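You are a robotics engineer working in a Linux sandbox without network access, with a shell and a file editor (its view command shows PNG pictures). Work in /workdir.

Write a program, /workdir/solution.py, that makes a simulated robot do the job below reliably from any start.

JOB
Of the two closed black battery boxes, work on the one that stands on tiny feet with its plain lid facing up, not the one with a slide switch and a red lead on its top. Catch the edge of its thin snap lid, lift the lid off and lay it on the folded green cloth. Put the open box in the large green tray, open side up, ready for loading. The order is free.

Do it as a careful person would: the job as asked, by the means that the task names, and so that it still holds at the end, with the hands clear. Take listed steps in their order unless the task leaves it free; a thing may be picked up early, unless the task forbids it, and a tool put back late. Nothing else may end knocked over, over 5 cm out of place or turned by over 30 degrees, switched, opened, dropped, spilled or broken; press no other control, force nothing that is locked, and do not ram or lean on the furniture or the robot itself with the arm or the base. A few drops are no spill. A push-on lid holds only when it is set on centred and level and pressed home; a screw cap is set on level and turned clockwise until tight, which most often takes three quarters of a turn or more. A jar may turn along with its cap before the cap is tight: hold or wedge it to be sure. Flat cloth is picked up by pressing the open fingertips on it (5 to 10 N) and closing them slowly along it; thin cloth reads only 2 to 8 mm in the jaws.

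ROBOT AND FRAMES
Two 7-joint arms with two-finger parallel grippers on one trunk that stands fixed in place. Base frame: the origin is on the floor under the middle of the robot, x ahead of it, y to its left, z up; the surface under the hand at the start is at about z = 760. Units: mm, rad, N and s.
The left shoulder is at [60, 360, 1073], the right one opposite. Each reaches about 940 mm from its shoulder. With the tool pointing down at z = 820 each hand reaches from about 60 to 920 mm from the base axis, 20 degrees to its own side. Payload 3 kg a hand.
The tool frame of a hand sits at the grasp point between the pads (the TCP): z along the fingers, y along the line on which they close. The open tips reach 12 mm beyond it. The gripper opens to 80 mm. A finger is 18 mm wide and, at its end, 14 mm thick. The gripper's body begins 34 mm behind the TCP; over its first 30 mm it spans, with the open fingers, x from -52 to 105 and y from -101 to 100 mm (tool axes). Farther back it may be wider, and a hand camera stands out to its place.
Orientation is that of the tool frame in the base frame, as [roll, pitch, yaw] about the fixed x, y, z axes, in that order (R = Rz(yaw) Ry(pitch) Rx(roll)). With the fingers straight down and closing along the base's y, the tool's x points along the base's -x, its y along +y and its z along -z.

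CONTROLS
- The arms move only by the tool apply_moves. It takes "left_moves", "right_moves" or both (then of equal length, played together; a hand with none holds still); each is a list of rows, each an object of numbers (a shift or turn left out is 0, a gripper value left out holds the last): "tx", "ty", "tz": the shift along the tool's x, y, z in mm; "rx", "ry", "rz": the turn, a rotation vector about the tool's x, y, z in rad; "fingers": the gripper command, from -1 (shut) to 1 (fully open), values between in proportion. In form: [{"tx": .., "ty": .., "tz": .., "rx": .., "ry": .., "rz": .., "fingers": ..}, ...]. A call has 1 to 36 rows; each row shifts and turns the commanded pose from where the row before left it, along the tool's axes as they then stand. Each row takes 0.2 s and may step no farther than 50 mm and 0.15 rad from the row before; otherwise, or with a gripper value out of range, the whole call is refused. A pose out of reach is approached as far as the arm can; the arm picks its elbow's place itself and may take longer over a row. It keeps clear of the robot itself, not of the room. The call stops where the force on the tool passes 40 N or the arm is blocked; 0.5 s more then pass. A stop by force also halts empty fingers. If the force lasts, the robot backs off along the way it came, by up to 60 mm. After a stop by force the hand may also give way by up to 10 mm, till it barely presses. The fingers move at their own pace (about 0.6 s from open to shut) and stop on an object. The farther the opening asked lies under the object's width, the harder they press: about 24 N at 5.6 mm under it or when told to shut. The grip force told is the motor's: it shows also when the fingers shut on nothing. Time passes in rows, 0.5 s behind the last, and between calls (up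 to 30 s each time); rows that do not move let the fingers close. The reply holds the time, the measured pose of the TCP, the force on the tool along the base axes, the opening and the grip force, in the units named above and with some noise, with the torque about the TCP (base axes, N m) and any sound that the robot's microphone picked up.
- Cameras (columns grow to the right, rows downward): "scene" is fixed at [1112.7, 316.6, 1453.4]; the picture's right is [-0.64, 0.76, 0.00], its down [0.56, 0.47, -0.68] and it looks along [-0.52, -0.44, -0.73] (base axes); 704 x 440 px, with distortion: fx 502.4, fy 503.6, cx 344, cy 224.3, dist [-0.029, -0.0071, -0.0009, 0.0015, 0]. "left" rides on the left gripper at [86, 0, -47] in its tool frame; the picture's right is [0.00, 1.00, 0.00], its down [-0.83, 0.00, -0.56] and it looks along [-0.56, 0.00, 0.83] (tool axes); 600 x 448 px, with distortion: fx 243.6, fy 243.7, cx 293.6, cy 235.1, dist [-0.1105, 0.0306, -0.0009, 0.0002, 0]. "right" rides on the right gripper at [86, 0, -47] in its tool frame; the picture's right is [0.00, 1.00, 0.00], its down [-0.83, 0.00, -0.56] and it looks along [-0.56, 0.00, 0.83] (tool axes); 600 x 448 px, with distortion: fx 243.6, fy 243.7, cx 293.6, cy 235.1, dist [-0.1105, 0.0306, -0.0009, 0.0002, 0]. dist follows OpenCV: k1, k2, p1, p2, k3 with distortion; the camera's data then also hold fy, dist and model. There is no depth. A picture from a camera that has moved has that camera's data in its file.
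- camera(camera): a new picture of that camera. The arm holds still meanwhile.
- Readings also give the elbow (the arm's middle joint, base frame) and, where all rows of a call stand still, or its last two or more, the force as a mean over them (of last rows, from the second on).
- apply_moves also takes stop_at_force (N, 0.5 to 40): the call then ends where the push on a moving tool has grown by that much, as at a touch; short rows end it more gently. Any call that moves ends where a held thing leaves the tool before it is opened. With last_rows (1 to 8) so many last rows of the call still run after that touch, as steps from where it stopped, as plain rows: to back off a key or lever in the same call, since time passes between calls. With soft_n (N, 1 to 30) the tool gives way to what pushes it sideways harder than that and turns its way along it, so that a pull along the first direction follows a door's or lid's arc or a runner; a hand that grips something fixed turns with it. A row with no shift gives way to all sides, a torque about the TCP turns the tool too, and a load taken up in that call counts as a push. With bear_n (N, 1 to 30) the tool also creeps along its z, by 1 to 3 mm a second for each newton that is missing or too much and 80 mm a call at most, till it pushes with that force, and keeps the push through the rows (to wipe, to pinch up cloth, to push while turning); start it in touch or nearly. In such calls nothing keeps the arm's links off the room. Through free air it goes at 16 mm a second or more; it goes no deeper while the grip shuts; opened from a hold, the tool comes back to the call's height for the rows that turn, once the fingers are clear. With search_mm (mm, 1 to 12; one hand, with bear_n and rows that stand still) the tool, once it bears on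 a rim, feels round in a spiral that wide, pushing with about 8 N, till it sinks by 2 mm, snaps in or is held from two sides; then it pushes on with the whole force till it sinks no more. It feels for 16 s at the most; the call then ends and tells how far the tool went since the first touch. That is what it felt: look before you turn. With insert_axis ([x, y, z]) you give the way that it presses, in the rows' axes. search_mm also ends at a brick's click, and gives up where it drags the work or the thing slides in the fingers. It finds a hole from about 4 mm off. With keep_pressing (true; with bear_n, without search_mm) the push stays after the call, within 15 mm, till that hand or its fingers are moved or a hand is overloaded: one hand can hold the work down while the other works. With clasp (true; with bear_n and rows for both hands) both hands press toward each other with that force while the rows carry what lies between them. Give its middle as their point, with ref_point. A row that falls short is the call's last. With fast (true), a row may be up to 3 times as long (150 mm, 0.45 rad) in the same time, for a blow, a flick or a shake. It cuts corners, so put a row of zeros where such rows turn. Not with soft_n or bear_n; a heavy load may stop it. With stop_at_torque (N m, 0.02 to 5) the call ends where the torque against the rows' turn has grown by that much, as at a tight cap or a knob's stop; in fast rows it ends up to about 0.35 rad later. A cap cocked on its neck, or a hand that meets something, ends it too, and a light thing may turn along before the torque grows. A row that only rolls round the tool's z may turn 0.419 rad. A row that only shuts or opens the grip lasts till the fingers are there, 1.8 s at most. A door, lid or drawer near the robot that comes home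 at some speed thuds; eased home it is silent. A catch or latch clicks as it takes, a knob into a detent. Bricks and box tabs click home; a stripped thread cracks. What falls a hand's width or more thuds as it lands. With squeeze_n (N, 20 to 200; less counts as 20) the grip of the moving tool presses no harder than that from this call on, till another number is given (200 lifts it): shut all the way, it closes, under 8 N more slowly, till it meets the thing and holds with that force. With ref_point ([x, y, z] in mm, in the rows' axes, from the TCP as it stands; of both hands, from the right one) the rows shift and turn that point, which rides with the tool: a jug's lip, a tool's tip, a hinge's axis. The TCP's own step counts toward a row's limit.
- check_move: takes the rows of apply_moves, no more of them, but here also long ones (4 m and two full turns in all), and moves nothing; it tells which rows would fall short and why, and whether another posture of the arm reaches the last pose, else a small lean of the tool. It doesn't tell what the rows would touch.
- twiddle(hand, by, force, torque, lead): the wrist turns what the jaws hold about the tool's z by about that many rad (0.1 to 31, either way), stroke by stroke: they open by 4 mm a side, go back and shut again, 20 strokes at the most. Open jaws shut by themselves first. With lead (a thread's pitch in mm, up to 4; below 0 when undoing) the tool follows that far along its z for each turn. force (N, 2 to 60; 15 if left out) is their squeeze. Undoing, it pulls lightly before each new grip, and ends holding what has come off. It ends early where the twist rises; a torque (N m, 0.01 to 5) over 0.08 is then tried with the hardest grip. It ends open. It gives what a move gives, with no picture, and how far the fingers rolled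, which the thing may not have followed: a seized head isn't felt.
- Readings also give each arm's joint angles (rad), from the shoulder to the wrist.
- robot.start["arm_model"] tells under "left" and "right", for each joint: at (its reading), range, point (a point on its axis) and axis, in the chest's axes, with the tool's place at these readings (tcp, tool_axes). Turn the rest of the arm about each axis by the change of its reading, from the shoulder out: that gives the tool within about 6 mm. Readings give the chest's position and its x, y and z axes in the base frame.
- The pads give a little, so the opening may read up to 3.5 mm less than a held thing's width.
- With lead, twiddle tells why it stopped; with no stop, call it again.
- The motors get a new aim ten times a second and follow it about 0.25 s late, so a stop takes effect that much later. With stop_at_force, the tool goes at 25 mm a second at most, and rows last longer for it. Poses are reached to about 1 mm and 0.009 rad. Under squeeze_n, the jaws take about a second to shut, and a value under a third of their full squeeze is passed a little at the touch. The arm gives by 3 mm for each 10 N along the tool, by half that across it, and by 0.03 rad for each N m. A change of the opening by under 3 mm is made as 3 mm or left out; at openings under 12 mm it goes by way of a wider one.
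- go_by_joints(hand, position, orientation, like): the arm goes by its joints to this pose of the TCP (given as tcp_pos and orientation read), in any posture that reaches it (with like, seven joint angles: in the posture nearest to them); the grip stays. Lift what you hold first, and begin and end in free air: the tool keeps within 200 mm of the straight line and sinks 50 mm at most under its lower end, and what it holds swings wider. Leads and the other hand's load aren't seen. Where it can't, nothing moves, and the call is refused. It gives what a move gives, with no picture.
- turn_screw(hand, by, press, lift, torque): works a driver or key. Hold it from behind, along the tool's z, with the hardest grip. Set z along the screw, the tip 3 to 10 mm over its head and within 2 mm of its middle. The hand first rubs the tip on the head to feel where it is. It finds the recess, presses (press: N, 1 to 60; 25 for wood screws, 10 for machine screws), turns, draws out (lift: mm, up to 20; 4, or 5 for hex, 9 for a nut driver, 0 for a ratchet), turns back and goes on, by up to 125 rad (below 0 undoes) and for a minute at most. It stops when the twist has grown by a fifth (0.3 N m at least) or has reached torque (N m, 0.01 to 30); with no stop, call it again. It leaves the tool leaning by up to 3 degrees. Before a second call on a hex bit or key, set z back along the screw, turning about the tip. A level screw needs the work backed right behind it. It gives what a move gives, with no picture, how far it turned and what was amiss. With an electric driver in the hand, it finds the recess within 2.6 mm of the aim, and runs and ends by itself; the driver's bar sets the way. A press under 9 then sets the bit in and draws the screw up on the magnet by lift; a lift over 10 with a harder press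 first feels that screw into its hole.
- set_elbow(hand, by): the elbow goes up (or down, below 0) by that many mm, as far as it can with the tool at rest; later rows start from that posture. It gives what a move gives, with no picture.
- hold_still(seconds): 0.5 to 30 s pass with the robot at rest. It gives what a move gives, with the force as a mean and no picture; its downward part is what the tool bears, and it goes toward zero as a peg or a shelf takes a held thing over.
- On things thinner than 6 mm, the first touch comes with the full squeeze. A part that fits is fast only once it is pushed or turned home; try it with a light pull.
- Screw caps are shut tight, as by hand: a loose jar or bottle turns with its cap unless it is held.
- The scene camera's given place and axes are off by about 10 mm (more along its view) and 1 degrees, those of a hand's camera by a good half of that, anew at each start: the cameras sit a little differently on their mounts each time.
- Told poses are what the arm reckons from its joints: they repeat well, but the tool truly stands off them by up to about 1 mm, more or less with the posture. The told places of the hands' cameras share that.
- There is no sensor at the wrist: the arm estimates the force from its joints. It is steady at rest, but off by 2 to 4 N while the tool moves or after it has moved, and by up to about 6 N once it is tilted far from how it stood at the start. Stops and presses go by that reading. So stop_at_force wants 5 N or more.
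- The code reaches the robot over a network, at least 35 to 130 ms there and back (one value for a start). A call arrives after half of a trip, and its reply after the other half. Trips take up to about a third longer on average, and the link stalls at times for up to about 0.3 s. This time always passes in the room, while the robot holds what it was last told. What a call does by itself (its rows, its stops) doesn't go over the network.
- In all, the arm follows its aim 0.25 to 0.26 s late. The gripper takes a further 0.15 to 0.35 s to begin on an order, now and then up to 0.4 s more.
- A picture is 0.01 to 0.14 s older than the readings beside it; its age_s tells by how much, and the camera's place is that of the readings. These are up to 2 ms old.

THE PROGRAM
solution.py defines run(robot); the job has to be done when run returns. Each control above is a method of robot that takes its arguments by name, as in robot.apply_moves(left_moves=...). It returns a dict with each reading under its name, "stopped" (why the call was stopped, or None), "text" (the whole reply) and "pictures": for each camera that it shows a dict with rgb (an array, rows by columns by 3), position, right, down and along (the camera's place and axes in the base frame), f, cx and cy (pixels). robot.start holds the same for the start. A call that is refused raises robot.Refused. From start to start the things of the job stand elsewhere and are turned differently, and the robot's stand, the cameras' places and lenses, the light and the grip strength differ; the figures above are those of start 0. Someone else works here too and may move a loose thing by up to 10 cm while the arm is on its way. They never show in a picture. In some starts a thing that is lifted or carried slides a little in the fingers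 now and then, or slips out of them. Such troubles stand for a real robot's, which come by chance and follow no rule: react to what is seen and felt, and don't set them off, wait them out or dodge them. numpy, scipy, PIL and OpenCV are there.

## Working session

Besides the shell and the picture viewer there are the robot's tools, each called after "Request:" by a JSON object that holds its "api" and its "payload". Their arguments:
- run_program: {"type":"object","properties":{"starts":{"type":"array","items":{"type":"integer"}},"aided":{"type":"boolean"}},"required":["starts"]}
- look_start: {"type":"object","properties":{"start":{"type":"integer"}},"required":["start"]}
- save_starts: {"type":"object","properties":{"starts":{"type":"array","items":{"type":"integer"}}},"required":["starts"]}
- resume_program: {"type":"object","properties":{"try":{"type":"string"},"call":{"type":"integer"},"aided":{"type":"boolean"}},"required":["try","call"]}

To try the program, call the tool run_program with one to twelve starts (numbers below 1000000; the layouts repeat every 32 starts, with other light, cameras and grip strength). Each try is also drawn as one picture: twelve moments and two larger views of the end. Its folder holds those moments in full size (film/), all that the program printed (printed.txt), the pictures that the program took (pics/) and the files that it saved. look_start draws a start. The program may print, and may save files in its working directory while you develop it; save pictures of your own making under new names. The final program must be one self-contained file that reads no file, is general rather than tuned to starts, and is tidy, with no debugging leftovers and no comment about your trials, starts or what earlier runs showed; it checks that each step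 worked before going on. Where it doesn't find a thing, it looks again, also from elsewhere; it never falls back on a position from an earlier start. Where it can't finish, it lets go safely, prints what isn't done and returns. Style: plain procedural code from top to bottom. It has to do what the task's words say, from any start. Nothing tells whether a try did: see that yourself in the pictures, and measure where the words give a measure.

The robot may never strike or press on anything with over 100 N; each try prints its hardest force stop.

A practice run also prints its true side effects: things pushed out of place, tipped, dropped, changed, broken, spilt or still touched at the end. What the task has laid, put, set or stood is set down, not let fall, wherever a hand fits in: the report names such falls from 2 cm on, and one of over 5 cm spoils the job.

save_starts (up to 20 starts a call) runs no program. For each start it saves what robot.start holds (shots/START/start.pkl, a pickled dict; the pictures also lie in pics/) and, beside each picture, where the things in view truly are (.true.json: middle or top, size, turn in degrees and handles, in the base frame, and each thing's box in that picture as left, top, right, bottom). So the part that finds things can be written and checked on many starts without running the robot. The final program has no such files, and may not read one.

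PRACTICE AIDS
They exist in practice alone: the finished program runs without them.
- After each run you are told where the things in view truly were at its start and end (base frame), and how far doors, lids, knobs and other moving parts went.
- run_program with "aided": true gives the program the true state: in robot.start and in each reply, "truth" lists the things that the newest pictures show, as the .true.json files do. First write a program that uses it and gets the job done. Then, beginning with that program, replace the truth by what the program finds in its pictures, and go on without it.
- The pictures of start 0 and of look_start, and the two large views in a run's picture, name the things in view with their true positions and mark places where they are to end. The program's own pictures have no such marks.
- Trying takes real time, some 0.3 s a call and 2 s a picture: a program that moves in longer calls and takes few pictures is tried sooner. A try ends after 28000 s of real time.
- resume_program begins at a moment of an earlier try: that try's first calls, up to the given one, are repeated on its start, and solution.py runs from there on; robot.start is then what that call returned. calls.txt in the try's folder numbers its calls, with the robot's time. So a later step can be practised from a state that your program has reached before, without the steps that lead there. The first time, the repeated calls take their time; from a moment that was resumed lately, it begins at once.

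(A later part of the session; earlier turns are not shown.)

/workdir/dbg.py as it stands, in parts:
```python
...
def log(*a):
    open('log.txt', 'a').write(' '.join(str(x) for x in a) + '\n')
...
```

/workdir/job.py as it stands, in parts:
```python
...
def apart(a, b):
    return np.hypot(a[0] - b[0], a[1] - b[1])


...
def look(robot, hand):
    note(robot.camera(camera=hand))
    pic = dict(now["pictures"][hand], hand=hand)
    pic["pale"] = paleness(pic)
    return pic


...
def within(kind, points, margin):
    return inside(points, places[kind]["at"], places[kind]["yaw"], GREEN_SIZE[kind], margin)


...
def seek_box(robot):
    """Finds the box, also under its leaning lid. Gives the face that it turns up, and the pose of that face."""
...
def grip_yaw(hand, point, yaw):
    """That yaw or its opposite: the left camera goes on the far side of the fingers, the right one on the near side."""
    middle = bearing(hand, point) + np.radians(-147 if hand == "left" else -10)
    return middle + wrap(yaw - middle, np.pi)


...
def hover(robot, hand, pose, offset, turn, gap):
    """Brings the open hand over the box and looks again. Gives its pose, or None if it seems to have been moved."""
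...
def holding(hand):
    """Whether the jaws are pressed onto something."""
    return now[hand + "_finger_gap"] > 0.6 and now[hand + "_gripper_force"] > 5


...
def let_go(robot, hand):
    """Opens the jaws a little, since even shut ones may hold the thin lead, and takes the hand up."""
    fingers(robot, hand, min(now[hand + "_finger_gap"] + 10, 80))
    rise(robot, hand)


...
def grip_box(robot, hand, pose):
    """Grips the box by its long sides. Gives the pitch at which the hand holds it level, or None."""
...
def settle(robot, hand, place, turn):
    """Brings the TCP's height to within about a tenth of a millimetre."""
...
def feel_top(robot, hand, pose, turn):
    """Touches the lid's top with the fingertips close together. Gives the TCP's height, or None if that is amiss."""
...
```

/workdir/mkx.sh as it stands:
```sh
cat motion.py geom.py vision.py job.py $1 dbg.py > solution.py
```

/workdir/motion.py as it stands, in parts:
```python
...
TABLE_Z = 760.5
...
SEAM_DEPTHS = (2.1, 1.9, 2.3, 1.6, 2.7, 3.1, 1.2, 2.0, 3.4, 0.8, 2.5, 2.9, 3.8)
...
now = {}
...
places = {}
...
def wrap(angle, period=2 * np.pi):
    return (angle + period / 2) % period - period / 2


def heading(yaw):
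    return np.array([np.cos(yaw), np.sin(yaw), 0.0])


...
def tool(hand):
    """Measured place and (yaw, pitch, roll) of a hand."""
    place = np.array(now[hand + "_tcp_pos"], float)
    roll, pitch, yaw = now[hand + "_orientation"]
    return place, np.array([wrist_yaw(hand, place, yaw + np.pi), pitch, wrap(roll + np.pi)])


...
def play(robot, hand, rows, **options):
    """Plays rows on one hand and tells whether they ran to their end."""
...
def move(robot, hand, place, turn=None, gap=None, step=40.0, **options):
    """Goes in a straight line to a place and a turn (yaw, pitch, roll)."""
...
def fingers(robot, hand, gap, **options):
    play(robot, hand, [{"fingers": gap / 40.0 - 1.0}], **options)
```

```bash
cd /workdir && cat > x14.py <<'E'


def tb(name='footed battery box'):
    for t in now['truth']:
        if t['name'] == name and 'yaw' in t:
            return np.array([*t['centre'], t['yaw'], t['tilt']], float)
    return np.array([0, 0, 0, 0, 99.])


def kick(a, b):
    return int(round(max(apart(a, b), abs(wrap(b[3] - a[3], 360)) * 0.5, abs(b[2] - a[2]) - 1)))


def lift_lid(robot, pose):
    hand = "right"
    pose = hover(robot, hand, pose, [0, 0, 68], (grip_yaw(hand, pose, pose[3]), 0), 42)
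    if pose is None:
        return False
    pose = pose.copy()
    k = int(abs(pose[0])) % 4
    ref, base = tb(), pose.copy()
    for cycle in range(24):
        b = tb()
        if b[4] > 8 or not within('tray', b, -38):
            break
        pose[:2] = base[:2] + (b - ref)[:2]; pose[3] = base[3] + np.radians(wrap(b[3] - ref[3], 360))
        turn, (x, y) = (grip_yaw(hand, pose, pose[3]), 0), pose[:2]
        was, now['unsnapped'] = now['unsnapped'], False
        now['unsnapped'] = was
        touch = feel_top(robot, hand, pose, turn)
        if touch is None:
            break
        if now['unsnapped']:
            for push in (16, 4):
                play(robot, hand, [{}] * 8, bear_n=push)
            touch = tool(hand)[0][2]
        if now['unsnapped']:
            log('RES nosnap'); break
        move(robot, hand, [x, y, touch + 6], turn)
        fingers(robot, hand, 42)
        for n, depth in enumerate(SEAM_DEPTHS):
            if n:
                a = tb(); fingers(robot, hand, 42); log('RES release', kick(a, tb()))
                if kick(b, tb()) > 3: break
            settle(robot, hand, np.array([x, y, touch - depth]), turn)
            fingers(robot, hand, 0, squeeze_n=200)
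            if now['unsnapped']: break
        if not now['unsnapped']:
            fingers(robot, hand, 42); move(robot, hand, [x, y, touch + 9], turn); look(robot, hand); continue
        m = 'ABCD'[k % 4]; k += 1
        a, z, fz = tb(), tool(hand)[0][2], now['right_force'][2]
        grip = now['right_gripper_force']
        if m == 'C':
            fingers(robot, hand, 0, squeeze_n=20)
        if m == 'D':
            fingers(robot, hand, 42)
            log('RES Drelease', kick(a, tb()), now['unsnapped'])
            settle(robot, hand, np.array([x, y, touch - min(depth - 0.8, 1.3)]), turn)
            fingers(robot, hand, 0, squeeze_n=20)
        if m in 'BC':
            move(robot, hand, [x, y, z + 4], turn, step=0.5)
        move(robot, hand, [x, y, z + 15.9], turn, step=4)
        c0 = tb()
        if cycle < 2: look(robot, hand)
        c = tb()
        log('RES', m, kick(a, c), kick(a, c0), 'depth', depth, 'fz', fz, 'grip', grip, now['right_gripper_force'], 'gap', now['right_finger_gap'], 'touch', round(touch, 1), a, c)
        if not holding(hand) or c[4] > 8:
            break
        d = c - a
        t2 = (turn[0] + np.radians(wrap(d[3], 360)), 0)
        if kick(a, c) < 2: d, t2 = d * 0, turn
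        move(robot, hand, [x + d[0], y + d[1], z + 5], t2, step=5)
        move(robot, hand, [x + d[0], y + d[1], z + 0.2], t2, step=1.5, stop_at_force=6)
        fingers(robot, hand, 42)
        move(robot, hand, [x + d[0], y + d[1], touch + 9], t2)
    let_go(robot, hand)
    raise RuntimeError('end')
E
bash mkx.sh x14.py
```

```text
(no output)
```

Request:
{"api": "run_program", "payload": {"starts": [0,1], "aided": true}}

```text
start 0: the program ran to its end; ended at 530 s after 367 calls; force stops 0; side effects: none; picture: runs/067_start0/film.png
truly, at the start (base frame, mm): footed battery box middle [864.0, 123.0, 770.0], turned -94.0 degrees; folded cleaning cloth middle [658.0, -371.0, 770.0], turned -149.0 degrees; kit tray top [716.0, -119.0, 762.0], turned 2.0 degrees; purple nine volt battery middle [747.0, 216.0, 769.0], turned -89.0 degrees; alkaline battery middle [748.0, 239.0, 768.0], turned 3.0 degrees; alkaline battery middle [748.0, 253.0, 768.0], turned 3.0 degrees; red battery lead middle [765.0, 152.0, 771.0]; black battery lead middle [767.0, 154.0, 770.0]; red jumper wire middle [715.0, 312.0, 762.0]; kit tray middle [716.0, -119.0, 774.0], turned 2.0 degrees; red jumper wire middle [729.0, 314.0, 762.0]; barrel plug middle [750.0, 103.0, 766.0], turned 123.0 degrees; flat battery box middle [789.0, 177.0, 771.0], turned 86.0 degrees; blue jumper pin middle [751.0, 312.0, 763.0], turned -77.0 degrees; flat battery box lid middle [789.0, 177.0, 762.0], turned 86.0 degrees; microphone board middle [797.0, 250.0, 766.0], turned -90.0 degrees
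truly, at the end (base frame, mm): footed battery box middle [671.0, -58.0, 772.0], turned -149.0 degrees; folded cleaning cloth middle [658.0, -371.0, 770.0], turned -149.0 degrees; kit tray top [714.0, -76.0, 763.0], turned -10.0 degrees; propeller middle [558.0, -566.0, 804.0], turned to 0.0 degrees (shut 0.0, open 360.0); motor module middle [550.0, -560.0, 780.0], turned -90.0 degrees; lamp module middle [650.0, -560.0, 775.0], turned -90.0 degrees; red jumper pin middle [702.0, 277.0, 763.0], turned 163.0 degrees; red jumper wire middle [715.0, 312.0, 762.0]; black jumper wire middle [720.0, 353.0, 762.0]; black jumper pin middle [714.0, 397.0, 763.0], turned 99.0 degrees; red jumper pin middle [716.0, 251.0, 763.0], turned -80.0 degrees; red jumper wire middle [730.0, 315.0, 762.0]; red jumper pin middle [726.0, 379.0, 763.0], turned 97.0 degrees; orange jumper wire middle [736.0, 354.0, 762.0]; green jumper wire middle [742.0, 358.0, 762.0]; white jumper wire middle [748.0, 354.0, 762.0]
truly, parts that move: red button cap slides from 0 (shut) to 0 (open) mm: -0 at the start, -0 to -0 on the way, -0 at the end; green button cap slides from 0 (shut) to 0 (open) mm: -0 at the start, -0 to -0 on the way, -0 at the end; blue button cap slides from 0 (shut) to 0 (open) mm: -0 at the start, -0 to -0 on the way, -0 at the end; propeller turns from 0 (shut) to 360 (open) degrees: 0 at the start, 0 to 0 on the way, 0 at the end; yellow button cap slides from 0 (shut) to 0 (open) mm: -0 at the start, -0 to -0 on the way, -0 at the end; flat battery box switch slides from -3 (shut) to 0 (open) mm: -0 at the start, -0 to -0 on the way, -0 at the end; gas sensor trimmer turns from -120 (shut) to 120 (open) degrees: -0 at the start, -0 to -0 on the way, -0 at the end
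Stopped: end
NOT done: the lid lies on the cloth
NOT done: the open box stands in the tray

start 1: the program ran to its end; ended at 783 s after 504 calls; force stops 0; side effects: box a tipped; picture: runs/067_start1/film.png
truly, at the start (base frame, mm): footed battery box middle [814.0, 123.0, 770.0], turned -94.0 degrees; folded cleaning cloth middle [651.0, -384.0, 770.0], turned 9.0 degrees; kit tray top [688.0, -105.0, 763.0], turned -3.0 degrees; red jumper pin middle [652.0, 277.0, 763.0], turned 162.0 degrees; red jumper wire middle [665.0, 312.0, 762.0]; red jumper pin middle [666.0, 251.0, 763.0], turned -80.0 degrees; red jumper wire middle [679.0, 314.0, 762.0]; black jumper wire middle [670.0, 353.0, 762.0]; alkaline battery middle [698.0, 253.0, 768.0], turned 3.0 degrees; alkaline battery middle [698.0, 239.0, 768.0], turned 3.0 degrees; orange jumper wire middle [686.0, 354.0, 762.0]; purple nine volt battery middle [697.0, 216.0, 769.0], turned -89.0 degrees; green jumper wire middle [692.0, 358.0, 762.0]; white jumper wire middle [698.0, 353.0, 762.0]; blue jumper wire middle [705.0, 358.0, 762.0]; yellow jumper wire middle [711.0, 348.0, 762.0]
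truly, at the end (base frame, mm): footed battery box middle [656.0, -129.0, 779.0], turned -112.0 degrees; folded cleaning cloth middle [651.0, -384.0, 770.0], turned 9.0 degrees; kit tray top [694.0, -104.0, 763.0], turned -3.0 degrees; propeller middle [508.0, -566.0, 804.0], turned to 0.0 degrees (shut 0.0, open 360.0); motor module middle [500.0, -560.0, 780.0], turned -90.0 degrees; lamp module middle [600.0, -560.0, 775.0], turned -90.0 degrees; red jumper wire middle [665.0, 312.0, 762.0]; red jumper pin middle [652.0, 277.0, 763.0], turned 162.0 degrees; black jumper wire middle [670.0, 353.0, 762.0]; black jumper pin middle [680.0, 310.0, 763.0], turned -73.0 degrees; red jumper wire middle [680.0, 314.0, 762.0]; red jumper pin middle [666.0, 251.0, 763.0], turned -79.0 degrees; orange jumper pin middle [687.0, 306.0, 763.0], turned -91.0 degrees; green jumper pin middle [692.0, 312.0, 763.0], turned -82.0 degrees; white jumper pin middle [698.0, 306.0, 763.0], turned -79.0 degrees; blue jumper pin middle [701.0, 312.0, 763.0], turned -77.0 degrees
truly, parts that move: red button cap slides from 0 (shut) to 0 (open) mm: -0 at the start, -0 to -0 on the way, -0 at the end; green button cap slides from 0 (shut) to 0 (open) mm: -0 at the start, -0 to -0 on the way, -0 at the end; blue button cap slides from 0 (shut) to 0 (open) mm: -0 at the start, -0 to -0 on the way, -0 at the end; propeller turns from 0 (shut) to 360 (open) degrees: 0 at the start, 0 to 0 on the way, 0 at the end; yellow button cap slides from 0 (shut) to 0 (open) mm: -0 at the start, -0 to -0 on the way, -0 at the end; flat battery box switch slides from -3 (shut) to 0 (open) mm: -0 at the start, -0 to -0 on the way, -0 at the end; gas sensor trimmer turns from -120 (shut) to 120 (open) degrees: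 -0 at the start, -0 to -0 on the way, -0 at the end; microphone board trimmer turns from -120 (shut) to 120 (open) degrees: -0 at the start, -0 to -0 on the way, -0 at the end
Stopped: end
NOT done: the lid lies on the cloth
NOT done: the open box stands in the tray
```

```bash
cd /workdir; grep -h RES runs/067_*/log.txt | cut -c1-140
```

```text
RES C 1 1 depth 2.1 fz 2.7 grip 24.5 24.4 gap 32.0 touch 793.7 [ 667. -117.  771. -105.    0.] [ 666. -117.  771. -107.    0.]
RES release 0
RES release 0
RES Drelease 0 False
RES D 14 14 depth 2.3 fz 0.8 grip 23.7 18.4 gap 32.0 touch 793.6 [ 667. -118.  771. -108.    0.] [ 667. -119.  786. -107.    1.]
RES release 0
RES release 0
RES release 0
RES release 0
RES release 0
RES release 0
RES release 1
RES A 0 0 depth 2.0 fz 0.6 grip 23.4 23.9 gap 32.0 touch 793.5 [ 668. -120.  771. -107.    0.] [ 668. -120.  771. -107.    0.]
RES release 0
RES B 0 0 depth 1.9 fz 0.7 grip 23.9 24.1 gap 32.0 touch 793.7 [ 666. -121.  771. -106.    0.] [ 666. -121.  771. -106.    0.]
RES release 0
RES release 0
RES release 0
RES release 1
RES release 0
RES C 14 14 depth 3.1 fz 2.6 grip 24.0 23.8 gap 32.0 touch 794.6 [ 666. -122.  771. -108.    0.] [ 666. -122.  786. -107.    1.]
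RES Drelease 0 False
RES D 14 14 depth 2.1 fz 0.8 grip 23.9 18.9 gap 32.0 touch 793.5 [ 665. -125.  771. -108.    0.] [ 667. -125.  786. -109.    1.]
RES release 0
RES release 0
RES release 0
RES A 15 15 depth 1.6 fz 1.1 grip 24.3 24.0 gap 32.3 touch 793.4 [ 669. -127.  771. -110.    0.] [ 669. -127.  787. -110.    0.]
RES B 4 4 depth 2.1 fz 0.7 grip 24.3 23.8 gap 32.0 touch 793.7 [ 669. -128.  771. -110.    0.] [ 671. -125.  770. -109.    2.]
RES A 2 2 depth 2.1 fz 0.1 grip 23.1 23.5 gap 32.0 touch 793.7 [ 641. -102.  771. -107.    0.] [ 639. -103.  771. -107.    1.]
RES B 1 1 depth 2.1 fz -2.4 grip 22.5 21.7 gap 32.0 touch 793.8 [ 639. -104.  771. -105.    1.] [ 639. -103.  771. -105.    1.]
RES C 0 0 depth 2.1 fz -1.6 grip 23.0 23.3 gap 32.0 touch 793.7 [ 638. -103.  771.  -99.    1.] [ 638. -103.  771.  -99.    1.]
RES release 0
RES Drelease 0 False
RES D 15 15 depth 1.9 fz -1.1 grip 22.8 18.1 gap 32.0 touch 793.8 [ 636. -105.  771. -100.    0.] [ 636. -105.  787.  -99.    1.]
RES A 14 14 depth 2.1 fz -0.8 grip 23.0 23.0 gap 32.0 touch 793.8 [ 639. -106.  772.  -97.    3.] [ 638. -105.  787.  -98.    3.]
RES B 1 1 depth 2.1 fz -1.5 grip 23.1 23.3 gap 32.0 touch 793.7 [ 637. -110.  771.  -95.    1.] [ 637. -109.  771.  -96.    1.]
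RES C 1 1 depth 2.1 fz 0.4 grip 23.2 23.6 gap 32.0 touch 793.8 [ 639. -109.  771.  -93.    0.] [ 638. -110.  771.  -93.    1.]
RES Drelease 0 True
RES D 1 1 depth 2.1 fz 1.4 grip 23.5 18.0 gap 32.0 touch 793.8 [ 639. -109.  771.  -95.    1.] [ 639. -110.  771.  -94.    1.]
RES A 1 1 depth 2.1 fz -1.0 grip 23.1 22.9 gap 32.0 touch 793.9 [ 640. -109.  771.  -97.    1.] [ 640. -110.  771.  -97.    1.]
RES B 0 0 depth 2.1 fz 0.9 grip 22.8 23.1 gap 32.0 touch 793.8 [ 641. -111.  771.  -99.    0.] [ 641. -111.  771.  -99.    1.]
RES C 1 1 depth 2.1 fz -1.8 grip 22.9 22.8 gap 32.0 touch 793.6 [ 643. -111.  771. -107.    1.] [ 643. -112.  771. -106.    1.]
RES Drelease 1 True
RES D 1 1 depth 2.1 fz 0.8 grip 23.1 18.4 gap 32.0 touch 793.9 [ 645. -113.  771. -102.    0.] [ 644. -113.  771. -102.    1.]
RES A 15 15 depth 2.1 fz -0.6 grip 22.9 23.5 gap 32.4 touch 793.6 [ 645. -113.  771. -101.    0.] [ 645. -114.  787. -101.    1.]
RES B 2 2 depth 2.1 fz -1.2 grip 22.8 23.0 gap 32.0 touch 793.7 [ 645. -115.  771. -101.    1.] [ 647. -115.  771. -101.    1.]
RES C 0 0 depth 2.1 fz 0.1 grip 23.5 22.9 gap 32.0 touch 793.7 [ 648. -114.  771. -103.    1.] [ 648. -114.  771. -103.    1.]
RES Drelease 3 False
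RES D 15 15 depth 2.1 fz -1.0 grip 22.9 18.2 gap 32.0 touch 794.0 [ 648. -115.  771. -103.    1.] [ 649. -116.  787. -103.    0.]
RES release 0
RES release 0
RES A 13 13 depth 2.3 fz -1.4 grip 22.7 22.9 gap 32.0 touch 793.6 [ 653. -118.  772. -103.    3.] [ 652. -118.  786. -103.    2.]
RES release 30
```

```bash
cd /workdir && ls -l --time-style=+%T runs/067_start*/{rec000.pkl,log.txt,film.png} solution.py runs/066*/film.png | awk '{print $6,$7}'; ls -l --time-style=+%T runs/060_*/film.png runs/060_start125/solution.py | awk '{print $6,$7}' | tr '\n' ' '; grep -n -B14 "RES release 30" runs/067_start1/log.txt | cut -c1-170; grep -A3 "RES release 30" runs/067_start1/log.txt | cut -c1-170
```

```text
00:00:00 runs/066_start127/film.png
00:00:00 runs/067_start0/film.png
15:09:41 runs/067_start0/log.txt
14:53:58 runs/067_start0/rec000.pkl
00:00:00 runs/067_start1/film.png
15:19:02 runs/067_start1/log.txt
14:53:58 runs/067_start1/rec000.pkl
14:52:40 solution.py
00:00:00 runs/060_start125/film.png 13:53:18 runs/060_start125/solution.py 00:00:00 runs/060_start126/film.png 00:00:00 runs/060_start127/film.png 00:00:00 runs/060_start128/film.png 00:00:00 runs/060_start129/film.png 00:00:00 runs/060_start130/film.png 00:00:00 runs/060_start131/film.png 00:00:00 runs/060_start132/film.png 00:00:00 runs/060_start133/film.png 00:00:00 runs/060_start134/film.png 00:00:00 runs/060_start135/film.png 00:00:00 runs/060_start136/film.png 516-482 r lift_lid 748.7 [650.0, -117.2, 792.7] [-3.141, -0.004, 2.908] [-1.2, -1.3, -0.6] g 32.0 23.0 
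517-483 r lift_lid/fingers 749.7 [650.0, -117.2, 792.7] [-3.141, -0.004, 2.908] [-1.0, -1.4, -0.8] g 42.0 0.0 
518-484 r lift_lid 750.9 [649.4, -118.2, 802.0] [3.14, 0.0, 2.916] [-0.3, -0.6, -2.5] g 42.0 0.1 
519-485 r lift_lid/feel_top 752.1 [651.4, -117.7, 801.0] [3.14, 0.0, 2.925] [-0.5, -0.2, -0.7] g 15.2 0.2 
520-486 r lift_lid/feel_top 755.6 [652.0, -117.6, 795.1] [3.14, 0.0, 2.925] [0.2, -0.1, 1.4] g 15.2 0.0  the force on the tool changed by as much as 
521-487 r lift_lid/feel_top 757.4 [651.9, -118.1, 795.1] [3.14, 0.0, 2.936] [-1.5, 0.6, 0.6] g 15.2 0.1  the force on the tool changed by as much as 
522-488 r lift_lid/feel_top 759.8 [651.8, -117.9, 794.9] [3.138, 0.002, 2.934] [-0.2, 0.0, 2.7] g 14.8 0.0 
523-489 r lift_lid 762.0 [653.1, -117.1, 793.3] [3.136, 0.005, 2.934] [-2.5, -0.3, 15.6] g 14.8 0.1  heard: snap
524-490 r lift_lid 764.2 [652.2, -117.4, 793.6] [3.138, 0.002, 2.936] [-0.7, 1.6, 3.0] g 15.2 0.0 
525-491 r lift_lid 765.4 [650.6, -118.9, 797.2] [-3.14, -0.002, 2.929] [-0.4, -0.2, -1.9] g 15.2 0.0 
526-492 r lift_lid/fingers 766.7 [650.7, -119.0, 797.3] [-3.14, -0.002, 2.929] [-0.4, -0.2, -1.9] g 42.0 0.1 
527-493 r lift_lid/settle 768.1 [650.9, -118.2, 791.4] [-3.14, -0.002, 2.929] [-0.8, -0.7, -0.6] g 42.0 0.1 
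528-494 r lift_lid/fingers 769.3 [650.9, -118.2, 791.6] [-3.14, 0.0, 2.929] [-0.8, -0.6, -0.5] g 32.4 22.6 
529-495 r lift_lid/fingers 770.5 [650.9, -118.2, 791.6] [-3.14, 0.0, 2.929] [-0.9, -0.5, -0.8] g 42.4 0.0 
530:RES release 30
RES release 30
496 r lift_lid/fingers 771.4 [650.9, -118.2, 791.6] [-3.14, 0.0, 2.929] [-0.9, -0.5, -0.8] g 42.4 0.0 
497 r lift_lid 772.6 [651.1, -118.5, 802.5] [-3.14, 0.0, 2.929] [-0.3, -0.7, -1.7] g 42.4 0.1 
498 PIC 26 r lift_lid ('box', [656, -129, 779], -112, 89) ('box lid', [653, -138, 779], -144, 89)
```

```bash
cd /workdir; cp job.py bak/job_v11.py; cat > x15.py <<'E'


_lift, _lay, _state = lift_lid, lay_lid, {}


def toss(robot):
    rng = _state['rng']
    _state['tossed'] = True
    face, box = seek_box(robot)
    for _ in range(2):
        if not holding('right'):
            grip_box(robot, 'right', box)
    (x, y, _), turn = tool('right')
    t = places['tray']
    if rng.random() < 0.65:
        spot = t['at'] + (rng.uniform(-60, 20) * heading(t['yaw']) * np.sign(heading(t['yaw'])[:2] @ (t['at'] - [x, y])) + rng.uniform(-25, 25) * heading(t['yaw'] + np.pi / 2))[:2]
    else:
        spot = np.array([x, y]) + 130 * heading(turn[0] + rng.choice([-1, 1]) * np.pi / 2)[:2]
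    z = TABLE_Z + 115
    move(robot, 'right', [x, y, z], turn, step=15)
    roll = rng.choice([-1, 1]) * rng.uniform(0.7, 1.0)
    move(robot, 'right', [*spot, z], (turn[0], 0, roll), step=15)
    fingers(robot, 'right', 80)
    move(robot, 'right', [*spot, z + 50], (turn[0], 0, 0), step=15)
    log('RES tossed', [(t['name'][15:], t['centre'], t['yaw'], t['tilt']) for t in now['truth'] if 'footed battery' in t['name'] and 'yaw' in t])


def lift_lid(robot, pose):
    if 'rng' not in _state:
        _state['rng'] = np.random.default_rng(int(abs(sum(robot.start['left_tcp_pos'])) * 10) + int(pose[0] * 100))
        if _state['rng'].random() < 0.5:
            toss(robot)
            return False
    return _lift(robot, pose)


def lay_lid(robot, hand):
    _lay(robot, hand)
    if 'tossed' not in _state and 'rng' in _state and within('cloth', places['lid'], 0):
        toss(robot)
E
bash mkx.sh x15.py
```

```text
(no output)
```

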